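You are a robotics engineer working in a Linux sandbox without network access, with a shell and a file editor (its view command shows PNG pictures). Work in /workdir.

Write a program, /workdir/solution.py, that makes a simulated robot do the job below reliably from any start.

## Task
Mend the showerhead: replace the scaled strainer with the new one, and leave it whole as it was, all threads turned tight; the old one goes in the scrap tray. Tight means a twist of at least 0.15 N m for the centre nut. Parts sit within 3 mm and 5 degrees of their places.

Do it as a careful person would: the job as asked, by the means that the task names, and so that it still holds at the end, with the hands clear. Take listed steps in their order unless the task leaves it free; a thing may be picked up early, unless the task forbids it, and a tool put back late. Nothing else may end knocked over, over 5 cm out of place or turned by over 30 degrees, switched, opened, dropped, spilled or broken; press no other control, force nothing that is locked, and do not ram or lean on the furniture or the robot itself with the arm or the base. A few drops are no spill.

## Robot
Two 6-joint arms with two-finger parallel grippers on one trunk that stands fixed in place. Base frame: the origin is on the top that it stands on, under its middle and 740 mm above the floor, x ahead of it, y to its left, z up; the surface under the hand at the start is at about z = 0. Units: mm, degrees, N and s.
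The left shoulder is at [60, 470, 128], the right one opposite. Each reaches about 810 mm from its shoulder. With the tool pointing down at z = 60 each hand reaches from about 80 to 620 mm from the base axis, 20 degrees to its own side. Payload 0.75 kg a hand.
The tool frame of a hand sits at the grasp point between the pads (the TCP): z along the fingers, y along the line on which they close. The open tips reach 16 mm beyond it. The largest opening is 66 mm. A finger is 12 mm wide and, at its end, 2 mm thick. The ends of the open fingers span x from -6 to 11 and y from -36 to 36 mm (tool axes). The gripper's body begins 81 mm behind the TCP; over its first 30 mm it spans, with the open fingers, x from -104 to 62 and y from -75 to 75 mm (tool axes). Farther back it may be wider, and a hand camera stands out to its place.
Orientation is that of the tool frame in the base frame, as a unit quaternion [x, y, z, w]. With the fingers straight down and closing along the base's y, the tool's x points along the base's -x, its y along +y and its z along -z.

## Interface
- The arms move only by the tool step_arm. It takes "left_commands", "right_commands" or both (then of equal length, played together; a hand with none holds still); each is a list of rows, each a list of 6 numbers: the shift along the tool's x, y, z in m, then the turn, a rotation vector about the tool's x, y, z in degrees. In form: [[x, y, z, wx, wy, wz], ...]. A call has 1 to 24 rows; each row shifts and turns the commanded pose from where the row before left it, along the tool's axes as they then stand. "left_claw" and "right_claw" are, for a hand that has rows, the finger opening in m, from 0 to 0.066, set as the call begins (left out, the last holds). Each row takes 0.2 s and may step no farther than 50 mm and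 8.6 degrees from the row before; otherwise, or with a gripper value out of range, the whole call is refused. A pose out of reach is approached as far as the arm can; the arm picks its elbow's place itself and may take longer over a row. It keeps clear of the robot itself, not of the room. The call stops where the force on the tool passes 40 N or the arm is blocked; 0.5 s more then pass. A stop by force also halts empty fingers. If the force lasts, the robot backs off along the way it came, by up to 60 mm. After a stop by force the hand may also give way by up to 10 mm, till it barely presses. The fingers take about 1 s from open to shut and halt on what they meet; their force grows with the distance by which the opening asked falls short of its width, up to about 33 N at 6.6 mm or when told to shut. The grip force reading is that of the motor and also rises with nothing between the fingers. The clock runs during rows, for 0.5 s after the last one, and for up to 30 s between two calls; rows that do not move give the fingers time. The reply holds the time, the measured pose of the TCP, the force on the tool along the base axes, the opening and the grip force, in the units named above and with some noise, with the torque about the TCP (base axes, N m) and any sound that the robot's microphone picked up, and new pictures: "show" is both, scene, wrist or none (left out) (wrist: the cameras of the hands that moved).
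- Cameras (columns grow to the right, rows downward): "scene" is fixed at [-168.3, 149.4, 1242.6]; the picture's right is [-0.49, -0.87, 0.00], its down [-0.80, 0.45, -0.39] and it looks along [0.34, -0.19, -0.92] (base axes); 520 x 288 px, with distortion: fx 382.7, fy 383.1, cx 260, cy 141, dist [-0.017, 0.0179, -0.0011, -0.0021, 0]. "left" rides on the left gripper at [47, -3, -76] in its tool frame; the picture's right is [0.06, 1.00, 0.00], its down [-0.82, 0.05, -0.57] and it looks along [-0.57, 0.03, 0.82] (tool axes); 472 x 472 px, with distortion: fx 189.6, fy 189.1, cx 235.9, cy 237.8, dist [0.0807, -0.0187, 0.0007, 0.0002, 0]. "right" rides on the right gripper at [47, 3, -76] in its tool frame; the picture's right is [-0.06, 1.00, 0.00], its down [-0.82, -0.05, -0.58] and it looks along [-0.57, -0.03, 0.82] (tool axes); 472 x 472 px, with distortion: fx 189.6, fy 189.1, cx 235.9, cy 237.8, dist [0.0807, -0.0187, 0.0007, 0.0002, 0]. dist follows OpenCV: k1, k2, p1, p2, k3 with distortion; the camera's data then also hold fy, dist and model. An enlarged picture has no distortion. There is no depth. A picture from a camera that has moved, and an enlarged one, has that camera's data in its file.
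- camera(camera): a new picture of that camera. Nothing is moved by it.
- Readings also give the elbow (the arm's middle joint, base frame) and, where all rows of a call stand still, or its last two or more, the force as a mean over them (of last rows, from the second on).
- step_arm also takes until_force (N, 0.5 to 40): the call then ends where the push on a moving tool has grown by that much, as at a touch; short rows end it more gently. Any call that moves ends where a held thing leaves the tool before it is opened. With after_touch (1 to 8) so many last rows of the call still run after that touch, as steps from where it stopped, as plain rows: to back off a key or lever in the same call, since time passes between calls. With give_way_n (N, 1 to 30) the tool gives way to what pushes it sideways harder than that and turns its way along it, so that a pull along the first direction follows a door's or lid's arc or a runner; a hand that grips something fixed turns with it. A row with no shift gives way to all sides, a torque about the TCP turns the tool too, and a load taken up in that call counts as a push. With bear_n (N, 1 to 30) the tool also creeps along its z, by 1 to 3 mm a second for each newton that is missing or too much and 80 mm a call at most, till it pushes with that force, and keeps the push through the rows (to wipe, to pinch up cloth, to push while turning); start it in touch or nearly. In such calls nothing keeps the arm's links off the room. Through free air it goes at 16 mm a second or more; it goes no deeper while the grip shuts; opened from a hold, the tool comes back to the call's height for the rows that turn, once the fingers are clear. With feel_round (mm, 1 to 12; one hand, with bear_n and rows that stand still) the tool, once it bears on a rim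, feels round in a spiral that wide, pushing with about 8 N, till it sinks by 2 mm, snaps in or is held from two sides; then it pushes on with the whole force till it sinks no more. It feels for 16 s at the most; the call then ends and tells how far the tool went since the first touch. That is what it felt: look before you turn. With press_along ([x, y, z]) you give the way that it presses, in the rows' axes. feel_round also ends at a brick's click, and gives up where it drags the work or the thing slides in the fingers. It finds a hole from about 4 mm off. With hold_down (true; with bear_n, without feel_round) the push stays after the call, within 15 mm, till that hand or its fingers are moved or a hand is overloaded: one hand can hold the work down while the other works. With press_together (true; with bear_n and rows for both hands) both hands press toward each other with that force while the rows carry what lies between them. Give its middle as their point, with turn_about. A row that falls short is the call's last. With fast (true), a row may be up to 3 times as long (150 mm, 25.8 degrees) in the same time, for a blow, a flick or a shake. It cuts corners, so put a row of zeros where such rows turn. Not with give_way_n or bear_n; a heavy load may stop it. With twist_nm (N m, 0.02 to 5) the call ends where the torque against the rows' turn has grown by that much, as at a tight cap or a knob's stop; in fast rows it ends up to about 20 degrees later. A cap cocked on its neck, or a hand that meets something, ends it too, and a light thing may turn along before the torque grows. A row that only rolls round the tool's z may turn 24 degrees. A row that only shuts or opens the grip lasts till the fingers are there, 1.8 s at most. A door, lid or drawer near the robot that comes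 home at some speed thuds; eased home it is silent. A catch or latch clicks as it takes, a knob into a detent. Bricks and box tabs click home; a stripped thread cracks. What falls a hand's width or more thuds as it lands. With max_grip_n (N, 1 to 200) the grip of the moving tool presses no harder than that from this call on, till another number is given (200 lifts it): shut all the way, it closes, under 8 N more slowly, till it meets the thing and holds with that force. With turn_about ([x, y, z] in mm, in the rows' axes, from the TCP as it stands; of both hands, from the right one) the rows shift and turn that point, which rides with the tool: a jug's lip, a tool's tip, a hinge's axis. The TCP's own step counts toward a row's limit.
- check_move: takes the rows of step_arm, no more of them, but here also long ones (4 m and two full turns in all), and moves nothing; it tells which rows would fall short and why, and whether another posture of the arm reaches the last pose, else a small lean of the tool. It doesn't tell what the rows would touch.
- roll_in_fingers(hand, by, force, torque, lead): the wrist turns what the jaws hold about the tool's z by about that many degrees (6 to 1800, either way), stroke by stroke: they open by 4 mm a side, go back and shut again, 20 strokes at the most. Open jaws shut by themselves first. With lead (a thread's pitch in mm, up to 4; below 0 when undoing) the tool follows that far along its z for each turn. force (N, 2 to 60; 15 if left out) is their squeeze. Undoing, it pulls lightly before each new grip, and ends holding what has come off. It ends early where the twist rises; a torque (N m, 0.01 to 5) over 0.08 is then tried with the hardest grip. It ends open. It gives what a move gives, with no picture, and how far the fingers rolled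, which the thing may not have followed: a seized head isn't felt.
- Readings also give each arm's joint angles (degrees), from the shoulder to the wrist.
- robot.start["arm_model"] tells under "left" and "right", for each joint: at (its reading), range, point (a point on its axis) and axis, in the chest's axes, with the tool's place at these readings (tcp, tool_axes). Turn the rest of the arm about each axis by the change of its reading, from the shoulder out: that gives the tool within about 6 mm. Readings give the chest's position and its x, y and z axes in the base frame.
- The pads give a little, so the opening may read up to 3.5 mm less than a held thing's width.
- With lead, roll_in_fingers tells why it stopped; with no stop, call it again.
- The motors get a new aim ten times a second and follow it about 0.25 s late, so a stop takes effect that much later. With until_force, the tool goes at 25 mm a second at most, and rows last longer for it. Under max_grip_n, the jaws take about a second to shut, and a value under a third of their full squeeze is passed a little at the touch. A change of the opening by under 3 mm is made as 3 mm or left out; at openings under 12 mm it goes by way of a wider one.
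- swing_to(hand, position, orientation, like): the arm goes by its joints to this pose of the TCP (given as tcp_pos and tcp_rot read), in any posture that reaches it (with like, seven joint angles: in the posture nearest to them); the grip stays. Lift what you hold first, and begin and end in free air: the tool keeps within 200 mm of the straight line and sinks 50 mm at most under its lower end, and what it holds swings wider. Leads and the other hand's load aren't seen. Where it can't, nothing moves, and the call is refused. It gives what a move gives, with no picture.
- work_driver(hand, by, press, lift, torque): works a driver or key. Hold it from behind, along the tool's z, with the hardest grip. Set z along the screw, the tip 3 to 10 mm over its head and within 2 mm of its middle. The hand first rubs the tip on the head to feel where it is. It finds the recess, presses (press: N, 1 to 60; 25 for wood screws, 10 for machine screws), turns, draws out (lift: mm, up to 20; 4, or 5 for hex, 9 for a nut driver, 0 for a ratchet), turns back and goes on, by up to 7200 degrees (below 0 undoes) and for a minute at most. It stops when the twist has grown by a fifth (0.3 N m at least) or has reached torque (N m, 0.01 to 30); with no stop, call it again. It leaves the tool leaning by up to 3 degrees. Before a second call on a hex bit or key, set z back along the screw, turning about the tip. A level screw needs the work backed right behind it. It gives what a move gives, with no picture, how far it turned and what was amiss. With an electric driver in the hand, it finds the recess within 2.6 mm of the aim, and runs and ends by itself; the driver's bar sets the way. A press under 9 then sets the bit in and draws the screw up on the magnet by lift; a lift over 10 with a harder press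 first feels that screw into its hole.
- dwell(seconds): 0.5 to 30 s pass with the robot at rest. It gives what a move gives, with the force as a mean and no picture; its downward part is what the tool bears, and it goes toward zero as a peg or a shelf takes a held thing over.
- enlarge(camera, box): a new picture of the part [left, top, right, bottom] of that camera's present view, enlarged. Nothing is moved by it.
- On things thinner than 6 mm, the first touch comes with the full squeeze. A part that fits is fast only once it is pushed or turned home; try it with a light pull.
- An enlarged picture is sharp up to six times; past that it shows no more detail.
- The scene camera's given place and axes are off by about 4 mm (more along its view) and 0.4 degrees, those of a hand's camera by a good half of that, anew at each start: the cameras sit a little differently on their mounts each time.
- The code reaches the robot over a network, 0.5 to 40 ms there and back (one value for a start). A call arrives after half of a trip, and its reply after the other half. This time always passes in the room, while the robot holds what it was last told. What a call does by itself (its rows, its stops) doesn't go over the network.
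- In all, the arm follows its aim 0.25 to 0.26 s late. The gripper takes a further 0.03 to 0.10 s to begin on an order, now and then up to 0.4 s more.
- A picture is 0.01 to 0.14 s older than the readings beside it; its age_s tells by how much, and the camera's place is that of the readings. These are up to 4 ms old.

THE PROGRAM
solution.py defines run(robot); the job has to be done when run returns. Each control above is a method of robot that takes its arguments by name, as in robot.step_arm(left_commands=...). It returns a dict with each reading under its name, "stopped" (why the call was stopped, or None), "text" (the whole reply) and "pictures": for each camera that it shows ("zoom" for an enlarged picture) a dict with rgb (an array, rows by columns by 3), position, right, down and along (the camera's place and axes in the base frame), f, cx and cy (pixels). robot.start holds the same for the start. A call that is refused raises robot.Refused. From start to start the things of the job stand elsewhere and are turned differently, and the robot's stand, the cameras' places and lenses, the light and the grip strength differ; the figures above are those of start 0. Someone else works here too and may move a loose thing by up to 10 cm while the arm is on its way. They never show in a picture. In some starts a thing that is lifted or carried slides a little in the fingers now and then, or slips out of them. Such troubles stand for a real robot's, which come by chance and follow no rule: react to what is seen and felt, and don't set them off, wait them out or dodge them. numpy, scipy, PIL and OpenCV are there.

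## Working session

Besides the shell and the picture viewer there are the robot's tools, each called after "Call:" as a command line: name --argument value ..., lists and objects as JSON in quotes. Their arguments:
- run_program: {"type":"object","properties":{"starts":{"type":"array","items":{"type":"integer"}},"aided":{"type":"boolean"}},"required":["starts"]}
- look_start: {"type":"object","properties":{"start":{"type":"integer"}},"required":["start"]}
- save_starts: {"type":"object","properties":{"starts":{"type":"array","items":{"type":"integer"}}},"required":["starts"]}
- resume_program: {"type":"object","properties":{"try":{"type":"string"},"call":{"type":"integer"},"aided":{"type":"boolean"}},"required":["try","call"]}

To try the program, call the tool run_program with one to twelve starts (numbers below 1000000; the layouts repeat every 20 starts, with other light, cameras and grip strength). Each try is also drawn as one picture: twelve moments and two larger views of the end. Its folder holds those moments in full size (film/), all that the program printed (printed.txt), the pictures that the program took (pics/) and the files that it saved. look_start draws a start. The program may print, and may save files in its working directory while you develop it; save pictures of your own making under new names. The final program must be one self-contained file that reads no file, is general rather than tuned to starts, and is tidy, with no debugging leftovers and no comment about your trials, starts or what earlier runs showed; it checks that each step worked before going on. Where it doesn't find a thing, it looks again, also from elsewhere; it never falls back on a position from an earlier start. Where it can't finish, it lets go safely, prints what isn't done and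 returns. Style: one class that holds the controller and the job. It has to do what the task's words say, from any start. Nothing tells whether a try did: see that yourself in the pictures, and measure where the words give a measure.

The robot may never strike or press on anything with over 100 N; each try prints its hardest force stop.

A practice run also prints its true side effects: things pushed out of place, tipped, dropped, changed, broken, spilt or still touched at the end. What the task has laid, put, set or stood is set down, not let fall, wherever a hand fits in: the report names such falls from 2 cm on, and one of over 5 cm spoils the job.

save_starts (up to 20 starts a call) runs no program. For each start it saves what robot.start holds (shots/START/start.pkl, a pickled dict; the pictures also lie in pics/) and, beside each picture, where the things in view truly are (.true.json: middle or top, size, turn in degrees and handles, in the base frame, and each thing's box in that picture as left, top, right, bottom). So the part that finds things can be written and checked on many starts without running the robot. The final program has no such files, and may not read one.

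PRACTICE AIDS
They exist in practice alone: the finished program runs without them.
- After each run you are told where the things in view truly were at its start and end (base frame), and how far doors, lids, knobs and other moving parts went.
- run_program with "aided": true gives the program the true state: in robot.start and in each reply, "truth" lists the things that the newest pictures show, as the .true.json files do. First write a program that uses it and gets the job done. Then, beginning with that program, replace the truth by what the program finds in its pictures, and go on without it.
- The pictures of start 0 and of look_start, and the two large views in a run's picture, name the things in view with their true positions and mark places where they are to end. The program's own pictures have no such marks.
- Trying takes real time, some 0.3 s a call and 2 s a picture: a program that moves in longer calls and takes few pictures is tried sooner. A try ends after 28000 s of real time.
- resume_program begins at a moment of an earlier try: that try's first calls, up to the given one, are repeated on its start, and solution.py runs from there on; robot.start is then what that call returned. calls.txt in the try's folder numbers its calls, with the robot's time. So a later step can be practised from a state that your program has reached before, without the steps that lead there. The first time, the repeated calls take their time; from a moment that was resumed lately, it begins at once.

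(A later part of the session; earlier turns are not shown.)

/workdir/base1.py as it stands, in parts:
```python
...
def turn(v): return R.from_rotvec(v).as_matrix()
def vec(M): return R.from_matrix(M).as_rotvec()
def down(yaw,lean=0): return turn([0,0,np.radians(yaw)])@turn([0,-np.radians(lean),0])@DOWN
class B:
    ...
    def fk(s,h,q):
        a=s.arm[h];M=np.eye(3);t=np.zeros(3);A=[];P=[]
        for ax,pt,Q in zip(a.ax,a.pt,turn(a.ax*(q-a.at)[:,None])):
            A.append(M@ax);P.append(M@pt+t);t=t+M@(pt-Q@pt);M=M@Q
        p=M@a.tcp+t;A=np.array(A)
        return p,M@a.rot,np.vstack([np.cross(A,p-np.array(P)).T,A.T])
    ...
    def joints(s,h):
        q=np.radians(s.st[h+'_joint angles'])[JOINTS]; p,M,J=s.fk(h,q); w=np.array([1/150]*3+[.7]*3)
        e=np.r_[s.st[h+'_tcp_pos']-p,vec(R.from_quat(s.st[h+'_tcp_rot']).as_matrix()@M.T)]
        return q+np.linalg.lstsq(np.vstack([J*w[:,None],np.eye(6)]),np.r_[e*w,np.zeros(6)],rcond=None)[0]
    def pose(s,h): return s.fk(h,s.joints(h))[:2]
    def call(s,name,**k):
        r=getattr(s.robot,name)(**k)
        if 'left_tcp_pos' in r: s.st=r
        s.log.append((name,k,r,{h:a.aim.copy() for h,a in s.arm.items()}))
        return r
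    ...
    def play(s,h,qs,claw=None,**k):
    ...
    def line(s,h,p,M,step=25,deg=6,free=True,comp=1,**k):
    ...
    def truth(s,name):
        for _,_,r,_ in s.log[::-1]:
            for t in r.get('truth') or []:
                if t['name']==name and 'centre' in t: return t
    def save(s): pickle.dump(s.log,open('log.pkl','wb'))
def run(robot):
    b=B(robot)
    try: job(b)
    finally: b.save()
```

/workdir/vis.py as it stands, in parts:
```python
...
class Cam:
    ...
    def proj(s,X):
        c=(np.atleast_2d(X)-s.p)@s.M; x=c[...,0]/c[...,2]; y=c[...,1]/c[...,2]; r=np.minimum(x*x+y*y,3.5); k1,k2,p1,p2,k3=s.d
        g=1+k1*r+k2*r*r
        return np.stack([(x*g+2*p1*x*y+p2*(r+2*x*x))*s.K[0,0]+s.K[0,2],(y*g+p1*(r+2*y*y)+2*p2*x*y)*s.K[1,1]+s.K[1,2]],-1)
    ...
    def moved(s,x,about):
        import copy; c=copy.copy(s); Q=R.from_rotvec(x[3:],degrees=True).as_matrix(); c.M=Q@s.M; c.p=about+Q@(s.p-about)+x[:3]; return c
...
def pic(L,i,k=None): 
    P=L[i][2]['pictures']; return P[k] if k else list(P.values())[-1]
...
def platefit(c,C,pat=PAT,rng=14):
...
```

Call:
run_program --starts '[1,5,14]' --aided true

```text
start 1: the program ran to its end; ended at 191 s after 142 calls; force stops 0; side effects: none; picture: runs/004_start1/film.png
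truly, at the start (base frame, mm): new strainer middle [344.0, 207.0, 18.0], turned -54.0 degrees; spray plate middle [315.0, 10.0, 97.0], turned -90.0 degrees; centre nut middle [315.0, 10.0, 112.0], turned -90.0 degrees; scrap tray top [395.0, -190.0, 15.0], turned -90.0 degrees; showerhead middle [315.0, 10.0, 63.0], turned -90.0 degrees; scrap tray middle [395.0, -190.0, 24.0], turned -90.0 degrees; showerhead work board middle [325.0, 10.0, 6.0], turned -90.0 degrees; showerhead leaflet middle [599.0, -3.0, 133.0], turned -89.0 degrees
truly, at the end (base frame, mm): new strainer middle [344.0, 207.0, 18.0], turned -54.0 degrees; spray plate middle [315.0, 10.0, 97.0], turned -90.0 degrees; centre nut middle [315.0, 10.0, 112.0], turned -90.0 degrees; scrap tray top [395.0, -190.0, 15.0], turned -90.0 degrees; showerhead middle [315.0, 10.0, 63.0], turned -90.0 degrees; showerhead work board middle [325.0, 10.0, 6.0], turned -90.0 degrees; scrap tray middle [395.0, -190.0, 24.0], turned -90.0 degrees; showerhead leaflet middle [599.0, -3.0, 133.0], turned -89.0 degrees
] [ 2.19 -0.09  0.06] [1.15 0.14 0.01] [ 1.03 -0.49  0.23]
settle [1.13 2.2  0.21] [0.65 1.6  0.6 ] [0.79 2.99 0.62] [ 1.11 -0.89  0.46] [ 0.79 -0.72  0.16]
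settle [ 3.14 -0.74  0.74] [0.24 2.6  0.6 ] [ 0.49 -0.37  0.3 ] [ 0.18 -0.02  0.33]
settle [ 0.73 -2.23  1.23] [ 1.72 -1.22  0.34] [ 0.5  -0.24  0.21] [ 2.25 -0.81  0.35] [1.8  0.17 0.42]
settle [1.19 0.81 0.52] [0.63 1.79 0.66] [ 1.14 -0.49  0.19] [0.84 1.28 0.22] [ 1.22 -0.88  0.13]
settle [0.52 1.68 0.76] [ 1.28 -4.38  0.68] [1.02 0.75 0.32] [ 0.85 -0.99  0.43] [0.38 0.7  0.16]
settle [1.78 1.99 0.19] [2.66 0.64 0.24] [1.52 1.15 0.44] [0.62 4.16 0.57] [0.34 0.6  0.06] [ 1.44 -2.68  0.55]
settle [ 0.39 -2.    0.2 ] [1.8  1.05 0.52] [ 0.83 -3.06  0.46] [0.4  0.97 0.33] [0.02 1.75 0.21] [0.14 0.12 0.1 ]
settle [3.52 1.43 0.1 ] [ 0.39 -2.19  0.59] [ 0.53 -0.47  0.22] [ 0.52 -0.27  0.38] [0.24 4.57 0.48] [ 0.47 -0.16  0.48]
settle [1.12 2.39 0.35] [1.34 0.31 0.36] [ 1.08 -3.65  0.2 ] [1.3  2.28 0.33] [1.18 0.86 0.25] [ 0.95 -5.11  0.56]
settle [ 1.45 -1.22  0.39] [0.25 1.   0.05] [ 0.27 -2.4   0.15] [ 0.47 -0.17  0.09] [ 0.81 -0.05  0.26] [0.77 0.77 0.25]
settle [ 4.5  -6.02  0.85] [2.15 0.22 0.25] [2.6  1.26 0.42] [ 0.65 -2.65  0.2 ] [1.79 4.13 0.74] [0.73 2.29 0.08]
134 193 p [313.    9.3 195.1] tilt [ 0.1 -0.3] yaw -45.1 lag [ 0.01  1.1  -0.5   0.09  0.25  0.09] F [-10.8, 19.4, -7.9] -0.06 gap 66.1 0.1  
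135 183 p [315.4  10.6 179.1] tilt [-0.2  0.2] yaw -45.1 lag [-0.12 -1.1  -0.24 -0.25  0.2  -0.11] F [11.4, -22.1, 6.5] 0.0 gap 66.1 0.1  
136 173 p [314.4  10.2 169.6] tilt [-0.   0.7] yaw -45.2 lag [ 0.06 -1.1   0.5   0.05 -0.25  0.25] F [11.8, -21.9, 6.4] -0.06 gap 66.1 0.1  
137 163 p [315.   10.7 163.4] tilt [-0.2 -0. ] yaw -44.8 lag [-0.12 -0.97  0.35  0.07 -0.25  0.1 ] F [11.3, -21.4, 5.2] 0.0 gap 66.1 0.1  
138 153 p [314.2  10.  153.5] tilt [0.1 0.1] yaw -45.1 lag [ 0.09 -1.03  0.48 -0.11 -0.25 -0.25] F [10.9, -20.5, 3.5] -0.02 gap 66.1 0.0  
139 148 p [315.4   9.4 147.7] tilt [-0.2 -0.3] yaw -44.9 lag [-0.1  -0.49  0.5  -0.04 -0.1  -0.  ] F [9.3, -15.6, 5.1] 0.0 gap 66.1 0.1  
140 158 p [315.1   9.6 159.2] tilt [ 0.4 -0.2] yaw -45.2 lag [ 0.1   1.1  -0.5   0.05  0.25 -0.08] F [-7.8, 15.8, -5.7] -0.05 gap 66.1 0.0  
141 173 p [315.2   9.4 175.2] tilt [ 0.1 -0.3] yaw -44.8 lag [-0.22  1.1  -0.19  0.24  0.2   0.07] F [-10.2, 17.7, -7.1] 0.0 gap 66.1 0.1  
142 188 p [315.4   9.4 189.9] tilt [ 0.1 -0.1] yaw -45.3 lag [-0.08  0.89  0.26 -0.03 -0.13  0.02] F [-11.0, 19.1, -7.5] 0.05 gap 66.1 0.1

start 5: the program ran to its end; ended at 187 s after 141 calls; force stops 0; side effects: none; picture: runs/004_start5/film.png
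truly, at the start (base frame, mm): new strainer middle [346.0, 156.0, 18.0], turned -145.0 degrees; spray plate middle [315.0, -90.0, 97.0], turned -90.0 degrees; centre nut middle [315.0, -90.0, 112.0], turned -90.0 degrees; scrap tray top [395.0, -290.0, 15.0], turned -90.0 degrees; showerhead middle [315.0, -90.0, 63.0], turned -90.0 degrees; scrap tray middle [395.0, -290.0, 24.0], turned -90.0 degrees; showerhead work board middle [325.0, -90.0, 6.0], turned -90.0 degrees; showerhead leaflet middle [597.0, -85.0, 133.0], turned -91.0 degrees
truly, at the end (base frame, mm): new strainer middle [346.0, 156.0, 18.0], turned -145.0 degrees; spray plate middle [315.0, -90.0, 97.0], turned -90.0 degrees; centre nut middle [315.0, -90.0, 112.0], turned -90.0 degrees; scrap tray top [395.0, -290.0, 15.0], turned -90.0 degrees; showerhead middle [315.0, -90.0, 63.0], turned -90.0 degrees; showerhead work board middle [325.0, -90.0, 6.0], turned -90.0 degrees; scrap tray middle [395.0, -290.0, 24.0], turned -90.0 degrees; showerhead leaflet middle [597.0, -85.0, 133.0], turned -91.0 degrees
]
settle [ 1.36 -1.76  0.67] [0.27 1.16 0.11] [ 0.12 -2.34  0.26] [0.43 0.64 0.52] [ 0.34 -1.1   0.26]
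settle [1.11 4.02 0.89] [0.74 3.39 0.53] [0.12 0.51 0.1 ] [0.89 0.4  0.21] [ 0.47 -0.09  0.27]
settle [1.42 1.83 0.89] [ 0.84 -1.94  0.31] [ 1.12 -1.48  0.12] [1.02 2.47 0.26] [0.19 0.81 0.17]
settle [ 0.82 -1.24  0.88] [0.93 1.69 0.53] [ 0.2  -2.23  0.61] [ 0.29 -0.12  0.4 ] [ 0.5  -2.32  0.74]
settle [1.83 1.02 0.6 ] [ 0.57 -0.51  0.46] [ 1.17 -0.58  0.28] [0.52 0.43 0.13] [1.38 0.58 0.09]
settle [ 1.27 -1.32  0.58] [0.56 1.24 0.32] [ 0.23 -0.49  0.31]
settle [3.02 5.52 0.32] [0.76 1.97 0.45] [0.86 1.82 0.57] [ 0.44 -0.91  0.52] [1.25 0.34 0.29] [0.27 0.61 0.33]
settle [ 1.74 -3.8   0.37] [ 0.88 -2.46  0.78] [2.36 1.01 0.43] [0.93 1.2  0.14] [2.15 1.14 0.64] [ 1.33 -0.74  0.29]
settle [5.08 0.95 0.51] [ 1.78 -1.18  0.2 ] [1.17 0.12 0.2 ] [1.19 0.43 0.18] [0.99 0.43 0.16] [ 1.   -0.38  0.22]
settle [0.79 2.49 0.2 ] [ 0.52 -1.32  0.2 ] [ 0.71 -2.23  0.29] [0.08 1.81 0.17] [0.51 1.85 0.03] [ 0.45 -1.17  0.26]
settle [ 1.2  -0.88  0.12] [ 1.08 -0.84  0.13] [ 1.06 -0.34  0.19] [0.81 0.54 0.42] [1.01 0.33 0.47] [ 0.13 -0.82  0.16]
settle [ 2.91 -1.61  0.45] [1.89 0.62 0.23] [ 0.29 -0.81  0.22] [ 0.7  -0.98  0.24] [ 0.41 -0.23  0.17] [ 0.15 -0.13  0.09]
133 193 p [316.3 -91.6 192. ] tilt [-0. -0.] yaw 44.9 lag [ 0.02 -0.99 -0.5   0.08  0.25 -0.14] F [-0.8, -0.2, -7.4] 0.0 gap 66.0 0.0  
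134 183 p [314.3 -89.  182.8] tilt [0.1 0.1] yaw 45.0 lag [ 0.07  1.1   0.4   0.11 -0.01  0.14] F [2.1, 3.3, 5.0] 0.02 gap 66.0 0.0  
135 173 p [316.1 -89.6 172.9] tilt [0. 0.] yaw 45.0 lag [-0.13  0.92  0.5   0.01 -0.25 -0.15] F [2.6, 2.9, 5.1] -0.05 gap 66.0 0.1  
136 163 p [315.2 -90.1 163. ] tilt [-0.  -0.1] yaw 45.0 lag [ 0.22 -0.9   0.5   0.01 -0.25  0.25] F [8.3, 12.6, 3.9] 0.03 gap 66.0 0.1  
137 153 p [314.6 -89.3 150.7] tilt [-0.1 -0.2] yaw 45.0 lag [ 0.01  0.8   0.5   0.14 -0.2  -0.06] F [2.6, 2.5, 5.1] 0.04 gap 66.0 0.0  
138 148 p [315.5 -90.3 146.1] tilt [-0.1 -0.1] yaw 45.0 lag [-0.15 -1.1   0.39  0.09 -0.13 -0.16] F [8.9, 14.8, 2.0] -0.04 gap 66.0 0.1  
139 158 p [314.5 -90.6 157. ] tilt [-0.2 -0.3] yaw 45.0 lag [ 0.21 -1.1  -0.5  -0.01  0.08  0.25] F [0.8, -0.7, -7.6] 0.02 gap 66.0 0.0  
140 173 p [315.5 -91.  173.3] tilt [-0.   0.1] yaw 44.9 lag [ 0.09 -0.9  -0.5  -0.17  0.25  0.07] F [-1.0, -0.5, -7.3] 0.0 gap 66.0 0.0  
141 188 p [315.9 -90.6 189.2] tilt [ 0.3 -0.1] yaw 44.9 lag [ 0.22  1.1  -0.34  0.06  0.11  0.15] F [-9.1, -13.3, -6.5] 0.03 gap 66.0 0.0

start 14: the program ran to its end; ended at 191 s after 140 calls; force stops 0; side effects: none; picture: runs/004_start14/film.png
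truly, at the start (base frame, mm): new strainer middle [492.0, 150.0, 18.0], turned -160.0 degrees; spray plate middle [365.0, 110.0, 97.0], turned -90.0 degrees; centre nut middle [365.0, 110.0, 112.0], turned -90.0 degrees; scrap tray top [445.0, -90.0, 15.0], turned -90.0 degrees; showerhead middle [365.0, 110.0, 63.0], turned -90.0 degrees; scrap tray middle [445.0, -90.0, 24.0], turned -90.0 degrees; showerhead work board middle [375.0, 110.0, 6.0], turned -90.0 degrees; showerhead leaflet middle [647.0, 122.0, 133.0], turned -91.0 degrees
truly, at the end (base frame, mm): new strainer middle [492.0, 150.0, 18.0], turned -160.0 degrees; spray plate middle [365.0, 110.0, 97.0], turned -90.0 degrees; centre nut middle [365.0, 110.0, 112.0], turned -90.0 degrees; scrap tray top [445.0, -90.0, 15.0], turned -90.0 degrees; showerhead middle [365.0, 110.0, 63.0], turned -90.0 degrees; showerhead work board middle [375.0, 110.0, 6.0], turned -90.0 degrees; scrap tray middle [445.0, -90.0, 24.0], turned -90.0 degrees; showerhead leaflet middle [647.0, 122.0, 133.0], turned -91.0 degrees
.27] [0.49 0.17 0.13]
settle [ 0.54 -1.48  0.33] [0.29 2.15 0.24] [0.85 0.56 0.28] [ 0.92 -0.76  0.18] [0.95 0.71 0.33]
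settle [0.8  1.98 0.52] [ 1.09 -0.81  0.26] [1.51 1.23 0.49] [ 0.78 -0.09  0.26] [ 1.56 -2.32  0.4 ]
settle [0.76 0.21 0.65] [0.91 0.98 0.48] [ 0.31 -0.64  0.41] [1.69 1.22 0.28] [1.21 0.56 0.27]
settle [ 1.43 -0.    0.83] [1.44 1.39 0.44] [ 0.77 -1.72  0.38] [ 0.43 -0.91  0.12] [0.93 1.56 0.36]
settle [1.85 2.69 0.46] [ 2.16 -1.45  0.17] [ 1.8  -1.77  0.11] [1.08 0.38 0.05] [1.14 0.35 0.18]
settle [2.94 1.99 0.87] [0.7  1.66 0.71] [ 1.72 -0.91  0.48] [1.27 1.77 0.47] [ 0.51 -0.54  0.1 ]
settle [2.13 2.57 0.24] [ 1.84 -0.43  0.25] [0.95 0.77 0.49] [0.79 0.76 0.21] [ 1.14 -3.06  0.61] [ 0.68 -0.23  0.44]
settle [ 2.55 -4.36  0.16] [1.28 1.05 0.28] [ 1.   -0.39  0.27] [ 0.96 -0.32  0.37] [ 0.59 -1.6   0.24] [0.77 0.42 0.11]
settle [3.26 0.29 0.12] [ 0.18 -0.26  0.26]
settle [1.08 2.08 0.26] [2.28 1.96 0.7 ] [ 0.63 -1.58  0.29] [ 0.4  -0.65  0.25] [1.44 0.89 0.42] [ 2.04 -0.18  0.62]
settle [ 0.81 -1.42  0.36] [2.09 1.54 0.48] [0.9  0.56 0.39] [ 1.49 -1.05  0.42] [1.85 1.35 0.53] [ 1.01 -0.94  0.27]
settle [ 2.15 -0.42  0.17] [1.52 2.2  0.42] [ 0.55 -0.99  0.22] [1.12 1.01 0.25] [ 0.74 -0.28  0.2 ] [ 1.06 -0.55  0.34]
132 193 p [363.7 110.1 190.9] tilt [-0.5 -0. ] yaw -45.0 lag [ 0.22  1.09 -0.5  -0.14  0.25  0.25] F [-9.6, 11.6, -5.6] -0.02 gap 66.0 0.1  
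133 183 p [364.3 110.  184.8] tilt [-0.1  0.2] yaw -45.0 lag [ 0.12 -1.1   0.5  -0.17 -0.25 -0.03] F [11.4, -12.1, 3.8] 0.01 gap 66.0 0.0  
134 173 p [363.5 109.  170.9] tilt [-0.3 -0.2] yaw -45.0 lag [-0.22 -0.55  0.11 -0.06  0.1  -0.25] F [8.6, -11.5, 3.6] 0.03 gap 66.0 0.1  
135 163 p [365.5 110.  162.6] tilt [-0.  0.] yaw -45.0 lag [-0.18  1.01  0.5  -0.24 -0.24 -0.15] F [1.2, -1.2, 4.9] 0.04 gap 66.0 0.2  
136 153 p [364.  109.4 151.7] tilt [-0.2 -0.1] yaw -45.0 lag [ 0.15  1.07  0.3  -0.12 -0.08  0.05] F [1.2, 0.0, 5.1] -0.06 gap 66.0 0.1  
137 148 p [364.9 110.1 146.3] tilt [-0.2 -0.2] yaw -44.9 lag [-0.12  1.1   0.16 -0.25  0.11 -0.02] F [1.1, -2.0, 5.4] 0.03 gap 66.0 0.0  
138 158 p [365.7 109.4 156.3] tilt [ 0.2 -0.2] yaw -45.0 lag [ 0.22 -1.1  -0.5  -0.24  0.25  0.22] F [0.8, -1.3, -6.6] -0.06 gap 66.0 0.0  
139 173 p [365.  110.  172.9] tilt [-0.1 -0. ] yaw -44.9 lag [ 0.08 -1.1  -0.49 -0.03  0.23 -0.24] F [0.4, -1.6, -6.1] 0.0 gap 66.0 0.1  
140 188 p [364.7 110.4 187.7] tilt [0.2 0.4] yaw -45.1 lag [ 0.   -0.77 -0.5   0.17  0.16 -0.18] F [0.1, -0.5, -6.5] 0.03 gap 66.0 0.2
```

```bash
cd /workdir; ls runs
```

```text
002_start0
003_start0
004_start1
004_start14
004_start5
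```

```bash
cd /workdir; python3 - <<'E'
s=open('base1.py').read()
s=s.replace("""    b=B(robot)
    try: job(b)
    finally: b.save()""","""    import contextlib
    b=B(robot)
    with open('out.txt','w') as f, contextlib.redirect_stdout(f):
        try: job(b)
        finally: b.save()""")
open('base1.py','w').write(s)
E
cat vis.py base1.py > solution.py; cat >> solution.py <<'E'
def job(b):
    H=np.array(b.truth('spray plate')['centre']); H[2]=93
    h='left' if H[1]>0 else 'right'; o='right' if h=='left' else 'left'; g=1 if h=='left' else -1
    b.line(o,[230,-g*400,280],down(0))
    b.line(h,H+(0,0,90),down(-g*45),free=False,comp=0)
    for j,st,n in ((0,.04,16),(1,.1,18),(2,.06,16),(3,.06,14),(4,.06,14)):
        for sg,m in ((1,n),(-1,2*n),(1,2*n),(-1,n)):
            for i in range(m):
                q=b.arm[h].aim.copy(); q[j]+=np.radians(sg*st); b.play(h,[q])
E
```

```text
(no output)
```

Call:
run_program --starts '[1,5]' --aided true

```text
start 1: the program ran to its end; ended at 347 s after 470 calls; force stops 0; side effects: none; picture: runs/005_start1/film.png
truly, at the start (base frame, mm): new strainer middle [344.0, 207.0, 18.0], turned -54.0 degrees; spray plate middle [315.0, 10.0, 97.0], turned -90.0 degrees; centre nut middle [315.0, 10.0, 112.0], turned -90.0 degrees; scrap tray top [395.0, -190.0, 15.0], turned -90.0 degrees; showerhead middle [315.0, 10.0, 63.0], turned -90.0 degrees; scrap tray middle [395.0, -190.0, 24.0], turned -90.0 degrees; showerhead work board middle [325.0, 10.0, 6.0], turned -90.0 degrees; showerhead leaflet middle [599.0, -3.0, 133.0], turned -89.0 degrees
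truly, at the end (base frame, mm): new strainer middle [344.0, 207.0, 18.0], turned -54.0 degrees; spray plate middle [315.0, 10.0, 97.0], turned -90.0 degrees; centre nut middle [315.0, 10.0, 112.0], turned -90.0 degrees; scrap tray top [395.0, -190.0, 15.0], turned -90.0 degrees; showerhead middle [315.0, 10.0, 63.0], turned -90.0 degrees; showerhead work board middle [325.0, 10.0, 6.0], turned -90.0 degrees; scrap tray middle [395.0, -190.0, 24.0], turned -90.0 degrees; showerhead leaflet middle [599.0, -3.0, 133.0], turned -89.0 degrees

start 5: the program ran to its end; ended at 336 s after 470 calls; force stops 0; side effects: none; picture: runs/005_start5/film.png
truly, at the start (base frame, mm): new strainer middle [346.0, 156.0, 18.0], turned -145.0 degrees; spray plate middle [315.0, -90.0, 97.0], turned -90.0 degrees; centre nut middle [315.0, -90.0, 112.0], turned -90.0 degrees; scrap tray top [395.0, -290.0, 15.0], turned -90.0 degrees; showerhead middle [315.0, -90.0, 63.0], turned -90.0 degrees; scrap tray middle [395.0, -290.0, 24.0], turned -90.0 degrees; showerhead work board middle [325.0, -90.0, 6.0], turned -90.0 degrees; showerhead leaflet middle [597.0, -85.0, 133.0], turned -91.0 degrees
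truly, at the end (base frame, mm): new strainer middle [346.0, 156.0, 18.0], turned -145.0 degrees; spray plate middle [315.0, -90.0, 97.0], turned -90.0 degrees; centre nut middle [315.0, -90.0, 112.0], turned -90.0 degrees; scrap tray top [395.0, -290.0, 15.0], turned -90.0 degrees; showerhead middle [315.0, -90.0, 63.0], turned -90.0 degrees; showerhead work board middle [325.0, -90.0, 6.0], turned -90.0 degrees; scrap tray middle [395.0, -290.0, 24.0], turned -90.0 degrees; showerhead leaflet middle [597.0, -85.0, 133.0], turned -91.0 degrees
```

```bash
cd /workdir; cat > plot.py <<'E'
import numpy as np,cv2
COL=[(0,0,0),(0,0,255),(0,160,0),(255,0,0),(200,0,200),(0,160,200),(128,128,128)]
def plot(series,w=700,h=170,title=''):
    im=np.full((h,w,3),255,np.uint8); a=np.concatenate([np.ravel(s) for s in series]); lo,hi=a.min(),a.max()+1e-9
    for s,c in zip(series,COL):
        p=np.c_[np.linspace(40,w-5,len(s)),h-5-(np.array(s)-lo)/(hi-lo)*(h-10)].astype(np.int32); cv2.polylines(im,[p],False,c,1)
    for t,y in ((f'{hi:.2f} {title}',12),(f'{lo:.2f}',h-4)): cv2.putText(im,t,(0,y),0,.4,(0,0,0))
    im[-1]=0; return im
E
python3 - <<'E'
import pickle,glob
from vis import *
from base1 import *
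from plot import plot
cols=[]
for f,h in (('runs/005_start1','left'),('runs/005_start5','right')):
    L=pickle.load(open(f+'/log.pkl','rb')); b=B(NS(start=L[0][2])); Q=[];A=[]
    for n,k,r,a in L[3:]:
        b.st=r; Q.append(b.joints(h)); A.append(a[h])
    Q=np.degrees(Q);A=np.degrees(A); i=0; ims=[]
    for j,n in enumerate((16,18,16,14,14)):
        sl=slice(i,i+6*n); i+=6*n
        ims.append(plot([A[sl,j]-A[sl][0,j],Q[sl,j]-A[sl][0,j]]+[Q[sl,k]-Q[sl][0,k] for k in range(5) if k!=j],title=str(j)))
    cols.append(np.vstack(ims))
cv2.imwrite('pics/m.png',np.hstack(cols))
E
```

```text
(no output)
```

View /workdir/pics/m.png

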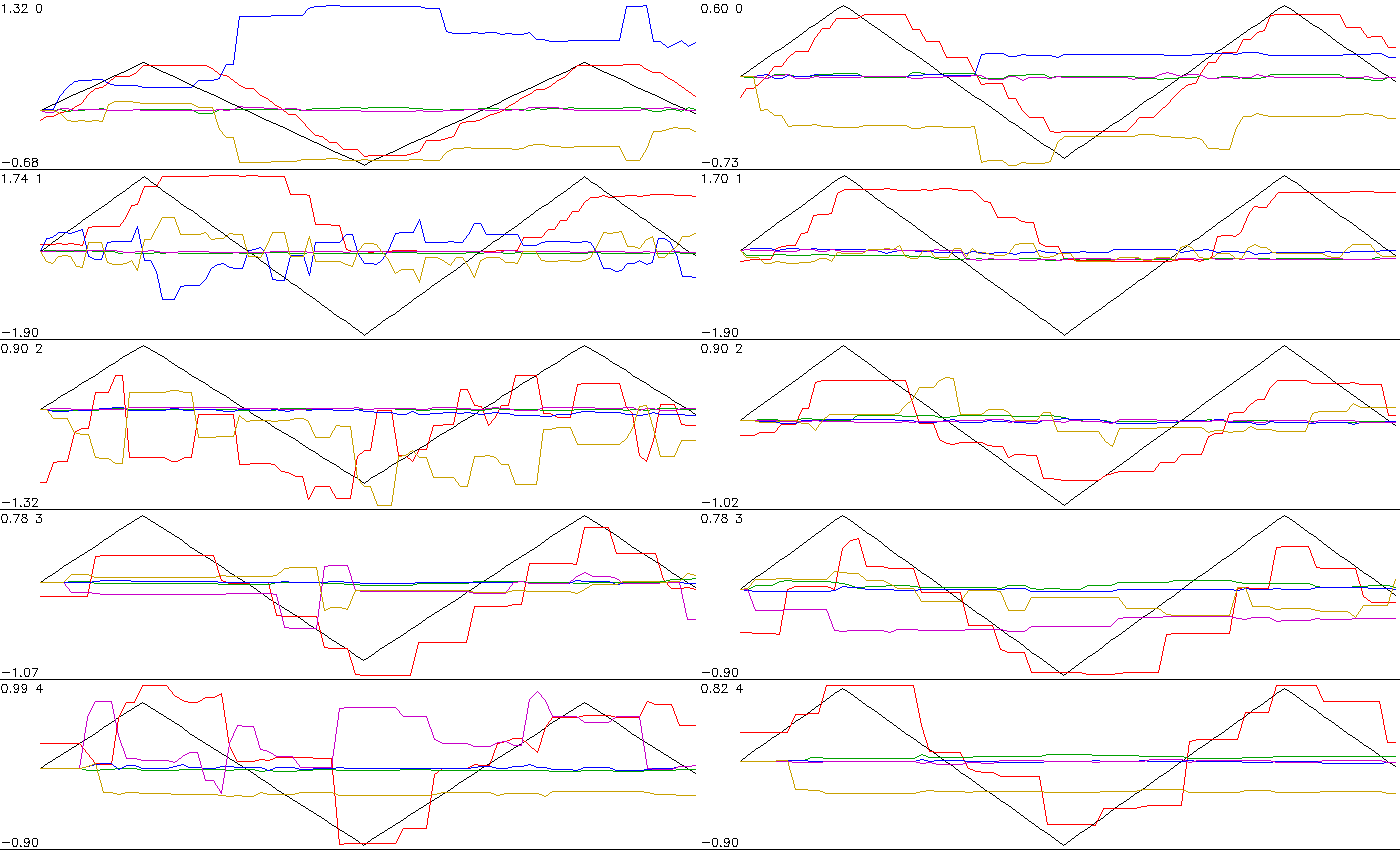

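```bash
cd /workdir; cat vis.py base1.py > solution.py; cat >> solution.py <<'E'
def job(b):
    H=np.array(b.truth('spray plate')['centre']); H[2]=93
    h='left' if H[1]>0 else 'right'; o='right' if h=='left' else 'left'; g=1 if h=='left' else -1
    b.line(o,[230,-g*400,280],down(0))
    b.line(h,H+(0,0,90),down(-g*45),free=False,comp=0)
    t=1
    for j,st,n in ((3,.06,10),(4,.06,10)):
        for sg,m in ((1,n),(-1,2*n),(1,2*n),(-1,n)):
            for i in range(m):
                q=b.arm[h].aim.copy(); q[j]+=np.radians(sg*st); q[5]+=np.radians(2*t); t=-t; b.play(h,[q])
    def raw(rows): b.call('step_arm',**{h+'_commands':rows})
    for i in range(60): raw([[0,0,0,0,0,2*(-1)**i]])
    for i in range(60): raw([[0,0,0,0,0,0.3]])
    for ax in range(3):
        for sg,m in ((1,15),(-1,30),(1,15)):
            for i in range(m):
                r=[0.]*6; r[ax]=sg*0.0004; raw([r])
    for i in range(60): raw([[0,0,0,0,0,0.]])
E
```

```text
(no output)
```

Call:
run_program --starts '[1]' --aided true

```text
start 1: the program ran to its end; ended at 357 s after 482 calls; force stops 0; side effects: none; picture: runs/006_start1/film.png
truly, at the start (base frame, mm): new strainer middle [344.0, 207.0, 18.0], turned -54.0 degrees; spray plate middle [315.0, 10.0, 97.0], turned -90.0 degrees; centre nut middle [315.0, 10.0, 112.0], turned -90.0 degrees; scrap tray top [395.0, -190.0, 15.0], turned -90.0 degrees; showerhead middle [315.0, 10.0, 63.0], turned -90.0 degrees; scrap tray middle [395.0, -190.0, 24.0], turned -90.0 degrees; showerhead work board middle [325.0, 10.0, 6.0], turned -90.0 degrees; showerhead leaflet middle [599.0, -3.0, 133.0], turned -89.0 degrees
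truly, at the end (base frame, mm): new strainer middle [344.0, 207.0, 18.0], turned -54.0 degrees; spray plate middle [315.0, 10.0, 97.0], turned -90.0 degrees; centre nut middle [315.0, 10.0, 112.0], turned -90.0 degrees; scrap tray top [395.0, -190.0, 15.0], turned -90.0 degrees; showerhead middle [315.0, 10.0, 63.0], turned -90.0 degrees; showerhead work board middle [325.0, 10.0, 6.0], turned -90.0 degrees; scrap tray middle [395.0, -190.0, 24.0], turned -90.0 degrees; showerhead leaflet middle [599.0, -3.0, 133.0], turned -89.0 degrees
```

```bash
cd /workdir; python3 - <<'E'
import pickle,glob
from vis import *
from base1 import *
from plot import plot
h='left'
L=pickle.load(open('runs/006_start1/log.pkl','rb')); b=B(NS(start=L[0][2])); Q=[];A=[];P=[]
for n,k,r,a in L[3:]:
    b.st=r; Q.append(b.joints(h)); A.append(a[h]); p,M=b.pose(h); P.append(np.r_[p@down(-45),np.degrees(M[:,2]@down(-45))[:2]*3])
Q=np.degrees(Q);A=np.degrees(A);P=np.array(P); ims=[]
for i in range(8):
    sl=slice(60*i,60*i+60)
    ims.append(np.hstack([plot([Q[sl,k]-Q[sl][0,k] for k in range(5)],title=str(i),h=125),plot([P[sl,k]-P[sl][0,k] for k in range(5)],title=str(i),h=125)]))
cv2.imwrite('pics/m.png',np.vstack(ims))
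E
```

```text
(no output)
```

View /workdir/pics/m.png

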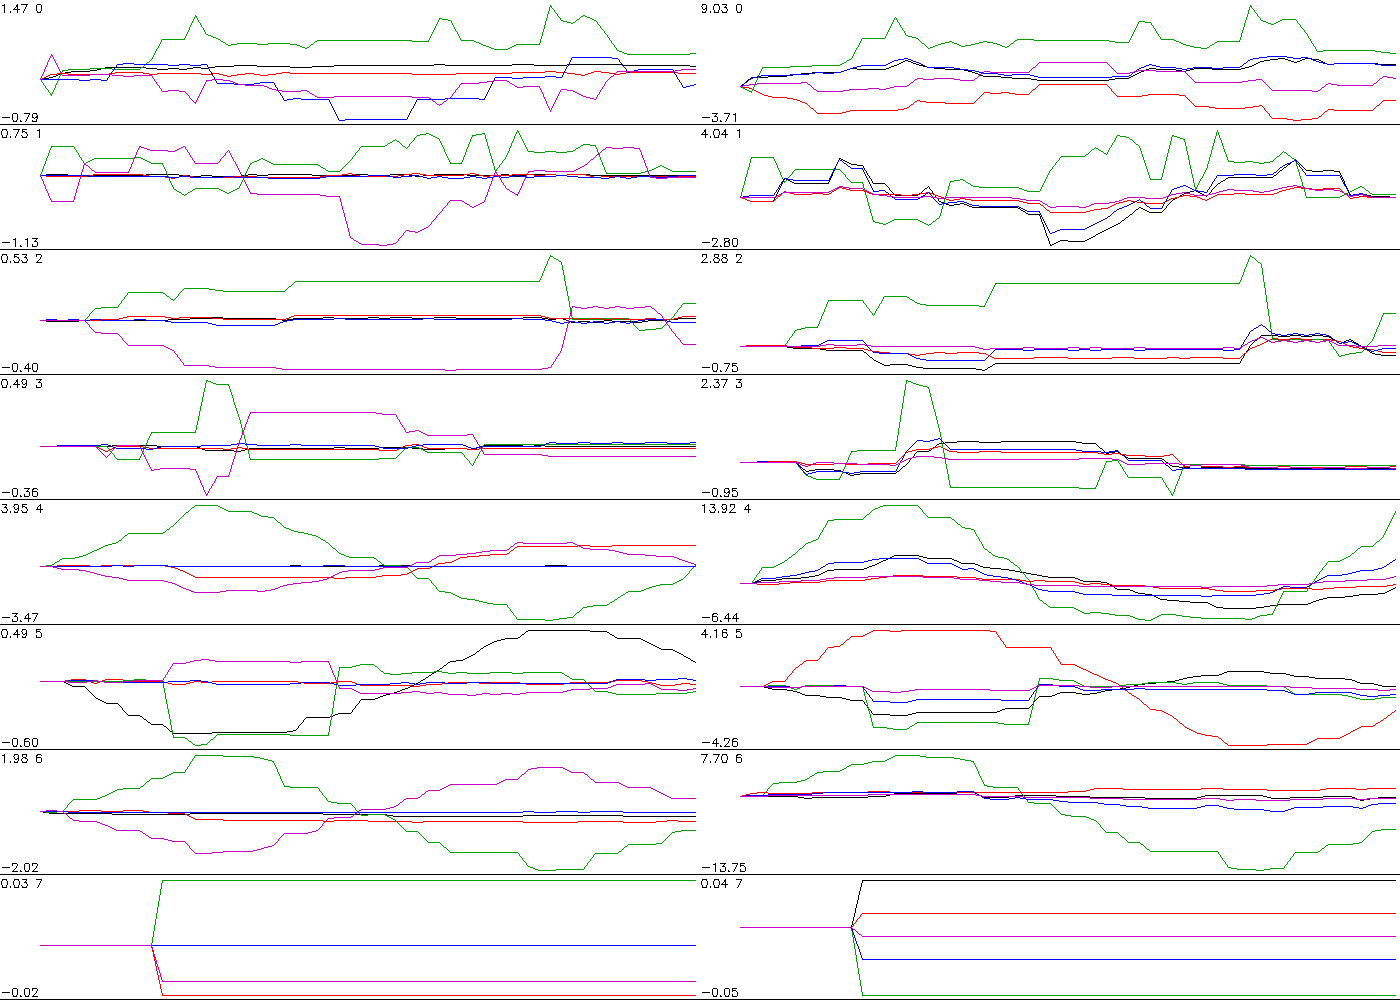

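```bash
cd /workdir; cat > cal.py <<'E'
import pickle,glob
from vis import *
from base1 import *
for f,h in (('runs/004_start1','left'),('runs/004_start5','right'),('runs/004_start14','left')):
    L=pickle.load(open(f+'/log.pkl','rb')); b=B(NS(start=L[0][2])); C=np.array(b.truth('spray plate')['centre']); C[2]=93
    obs=[];prev=np.zeros(6)
    for i,(n,k,r,a) in enumerate(L):
        if 'left_tcp_pos' in r: b.st=r
        if n!='enlarge': continue
        c=Cam(pic(L,i)); x,m,e=platefit(c,C,rng=25)
        print(i,x,m,round(e,2))
        if m<30 or e>.3: continue
        q=b.joints(h); p,M,J=b.fk(h,q); t=c.moved(x,C)
        obs.append((q,M.T@(c.p-p),M.T@c.M,t.p,t.M))
    def grav(q):
        p,M,J=b.fk(h,q); com=-M[:,2]*130
        return (J[:3]+np.cross(J[3:].T,com).T)[2]/400
    def res(x,useg):
        o=[]
        for q,cp,cM,tp,tM in obs:
            p,M,_=b.fk(h,q+np.radians(x[:6]-useg*x[16:22]*grav(q)))
            P=p+M@(cp+x[6:9]); Q=M@turn(np.radians(x[9:12]))@cM
            D=Q@tM.T; o.append(np.r_[(P+D@(C-tp)-C-x[12:15])/.3,(np.degrees(vec(D))-[0,0,x[15]])/.08])
        return np.r_[np.ravel(o),x/np.array([1,1,1,2,2,2,2,2,2,.3,.3,.3,10,10,.5,5]+[1.5]*6)]
    for useg in (0,1):
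        r=least_squares(res,np.zeros(22),args=(useg,)); print(r.x); E=r.fun[:-22].reshape(-1,6)*np.array([.3]*3+[.08]*3); print('  rms',E.std(0),'max',np.abs(E).max(0))
E
python3 cal.py
```

```text
8 [ 4.07  4.95 -0.82  0.93 -0.55  0.2 ] 77 0.08
15 [ 3.3   4.48 -0.34  0.97 -0.66  0.17] 80 0.08
22 [ 2.82  3.66 -0.16  0.92 -0.72  0.09] 79 0.09
29 [ 4.87  2.16  0.02  0.82 -0.76  0.11] 80 0.09
36 [ 3.46 -0.4  -0.56  0.65 -0.63  0.1 ] 79 0.08
49 [ 0.43  1.21  0.55  0.14 -0.77  0.01] 64 0.21
57 [ 3.87  1.74 -1.85  0.89 -0.56 -0.11] 69 0.11
64 [ 4.15  2.42 -0.89  0.87 -0.66 -0.16] 71 0.1
71 [ 3.17  0.32 -2.55  0.89 -0.45 -0.07] 70 0.12
76 [ 3.38  3.74  1.1   0.84 -0.68 -0.04] 70 0.09
83 [ 4.1   2.7  -3.05  0.89 -0.54 -0.14] 71 0.09
90 [ 3.05  1.37 -3.77  0.86 -0.31 -0.08] 73 0.1
97 [ 4.42  3.5  -1.1   0.83 -0.57  0.02] 74 0.09
[ 0.06 -0.03  0.33 -0.88  0.07  0.34 -0.56  1.77 -1.37 -0.14  0.04 -0.04 -0.22  1.51  0.04  0.25  0.    0.    0.    0.    0.    0.  ]
  rms [0.14 0.14 0.22 0.11 0.08 0.03] max [0.27 0.25 0.53 0.34 0.18 0.05]
[ 0.06  0.1   0.3  -0.87  0.05  0.33 -0.56  1.76 -1.52 -0.15  0.03 -0.04 -0.11  1.3  -0.04  0.24  0.   -0.06 -0.01 -0.34  0.16  0.  ]
  rms [0.14 0.14 0.21 0.11 0.08 0.03] max [0.31 0.25 0.53 0.34 0.18 0.04]
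8 [-7.77  6.37  7.31  1.35  1.42 -0.69] 74 0.06
15 [-6.54  4.77  6.85  1.33  1.36 -0.87] 81 0.07
22 [-5.34  3.56  6.32  1.31  1.4  -1.11] 79 0.08
29 [-6.17  0.07  6.05  1.34  1.44 -1.06] 78 0.08
36 [-3.21 -1.54  6.03  1.28  1.46 -1.09] 78 0.08
49 [-3.66 -0.12  2.71  0.9   1.63 -1.11] 67 0.09
57 [-1.77 -0.61  9.54  1.46  1.13 -1.46] 69 0.07
64 [-3.45 -1.86  6.13  1.1   1.39 -1.53] 71 0.08
71 [ 0.38  0.67 11.71  1.73  0.86 -1.33] 70 0.08
78 [-5.69 -0.04  2.59  0.84  1.61 -1.37] 70 0.07
85 [-1.12  0.37 11.07  1.6   1.02 -1.37] 71 0.07
92 [ 8.12  9.5   8.93  1.89 -0.51 -3.12] 13 0.45
96 [-7.63 -0.45  6.2   1.35  1.48 -1.13] 74 0.08
[-0.25 -0.06  0.1   1.94 -0.29  0.34  2.25  2.11 -6.01 -0.   -0.01 -0.03 -1.53  2.97 -0.06  0.3   0.    0.    0.    0.    0.    0.  ]
  rms [0.17 0.15 0.25 0.04 0.03 0.02] max [0.38 0.41 0.57 0.1  0.11 0.03]
[-0.25  0.01  0.22  1.95 -0.27  0.33  2.23  2.1  -5.85  0.01 -0.01 -0.03 -1.42  3.15 -0.15  0.31 -0.   -0.03 -0.25 -0.68  1.1   0.  ]
  rms [0.17 0.15 0.24 0.04 0.03 0.02] max [0.39 0.43 0.53 0.1  0.1  0.03]
8 [ 1.63 -0.63  0.63 -0.33 -1.46  0.8 ] 80 0.06
15 [-0.47 -0.97 -0.28 -0.36 -1.48  0.76] 81 0.06
22 [-1.79 -0.69 -0.19 -0.38 -1.52  0.71] 79 0.07
29 [ 3.6  -0.95 -0.12 -0.58 -1.73  0.69] 78 0.09
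36 [ 5.12 -6.06  0.12 -0.86 -1.57  0.71] 78 0.07
49 [-3.77 -9.97  0.84 -1.35 -1.07  0.17] 61 0.09
57 [ 6.36 -0.54  1.59 -0.33 -1.76  0.58] 69 0.07
64 [ 3.49  0.99  3.54 -0.47 -1.65  0.56] 71 0.07
71 [ 7.01 -3.68 -1.51 -0.31 -1.75  0.67] 70 0.09
78 [-3.23 -0.1   1.94 -0.64 -1.29  0.61] 70 0.07
85 [ 7.1   2.21  3.1  -0.08 -1.77  0.58] 72 0.08
92 [ 8.77 -0.4  -1.77  0.07 -1.8   0.65] 73 0.09
99 [ 4.51  0.03  1.77 -0.5  -1.45  0.84] 74 0.08
[ 0.28 -0.03  0.14 -0.69 -1.52  0.92  2.45  3.29 -0.42 -0.25 -0.04 -0.09  4.04  0.48  0.06 -0.05  0.    0.    0.    0.    0.    0.  ]
  rms [0.11 0.11 0.24 0.03 0.06 0.02] max [0.19 0.24 0.52 0.08 0.21 0.04]
[ 0.28  0.03  0.17 -0.68 -1.54  0.9   2.43  3.32 -0.57 -0.26 -0.04 -0.09  4.12  0.38  0.05 -0.06 -0.   -0.03 -0.05 -1.13  0.26 -0.  ]
  rms [0.1  0.11 0.24 0.03 0.05 0.02] max [0.19 0.22 0.5  0.08 0.18 0.04]
```

```bash
cd /workdir; python3 - <<'E'
import pickle,glob
from vis import *
from base1 import *
ims=[]
for f,h,mt in (('runs/004_start1','left',[-0.56,1.77,-1.37,-0.14,0.04,-0.04]),('runs/004_start5','right',[2.25,2.11,-6.01,0,0,0]),('runs/004_start14','left',[2.45,3.29,-0.42,-0.25,-0.04,-0.09])):
    L=pickle.load(open(f+'/log.pkl','rb')); b=B(NS(start=L[0][2])); b.st=L[14][2]; p,M=b.pose(h); c=Cam(pic(L,15))
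    c.p=M.T@(c.p-p)+mt[:3]; c.M=turn(np.radians(mt[3:]))@M.T@c.M; print(c.p-mt[:3],c.M.T.round(4).tolist())
    Y,X=np.meshgrid(np.arange(-50,50,.1),np.arange(20,-10,-.1))
    u=c.proj(np.stack([X,Y,X*0+16],-1)).astype(np.float32); im=cv2.remap(c.rgb,u[...,0],u[...,1],cv2.INTER_CUBIC)[:,:,::-1].copy()
    im=(255*(im/255.)**.6).astype(np.uint8)
    for y in (-36,-33,0,33,36): im[:,int((y+50)*10)]=(0,0,255)
    for x in (0,6,11): im[int((20-x)*10)]=(0,255,0)
    ims.append(im)
cv2.imwrite('pics/m.png',np.vstack(ims))
E
```

```text
[ 45.82  -4.02 -75.7 ] [[0.0617, 0.9981, -0.0023], [-0.8178, 0.0492, -0.5733], [-0.5721, 0.0373, 0.8193]]
[ 48.08   3.05 -74.68] [[-0.0612, 0.9981, 0.0008], [-0.816, -0.0496, -0.576], [-0.5748, -0.0359, 0.8175]]
[ 45.96  -3.9  -75.76] [[0.0591, 0.9982, -0.0056], [-0.8161, 0.0451, -0.5762], [-0.5749, 0.0386, 0.8173]]
```

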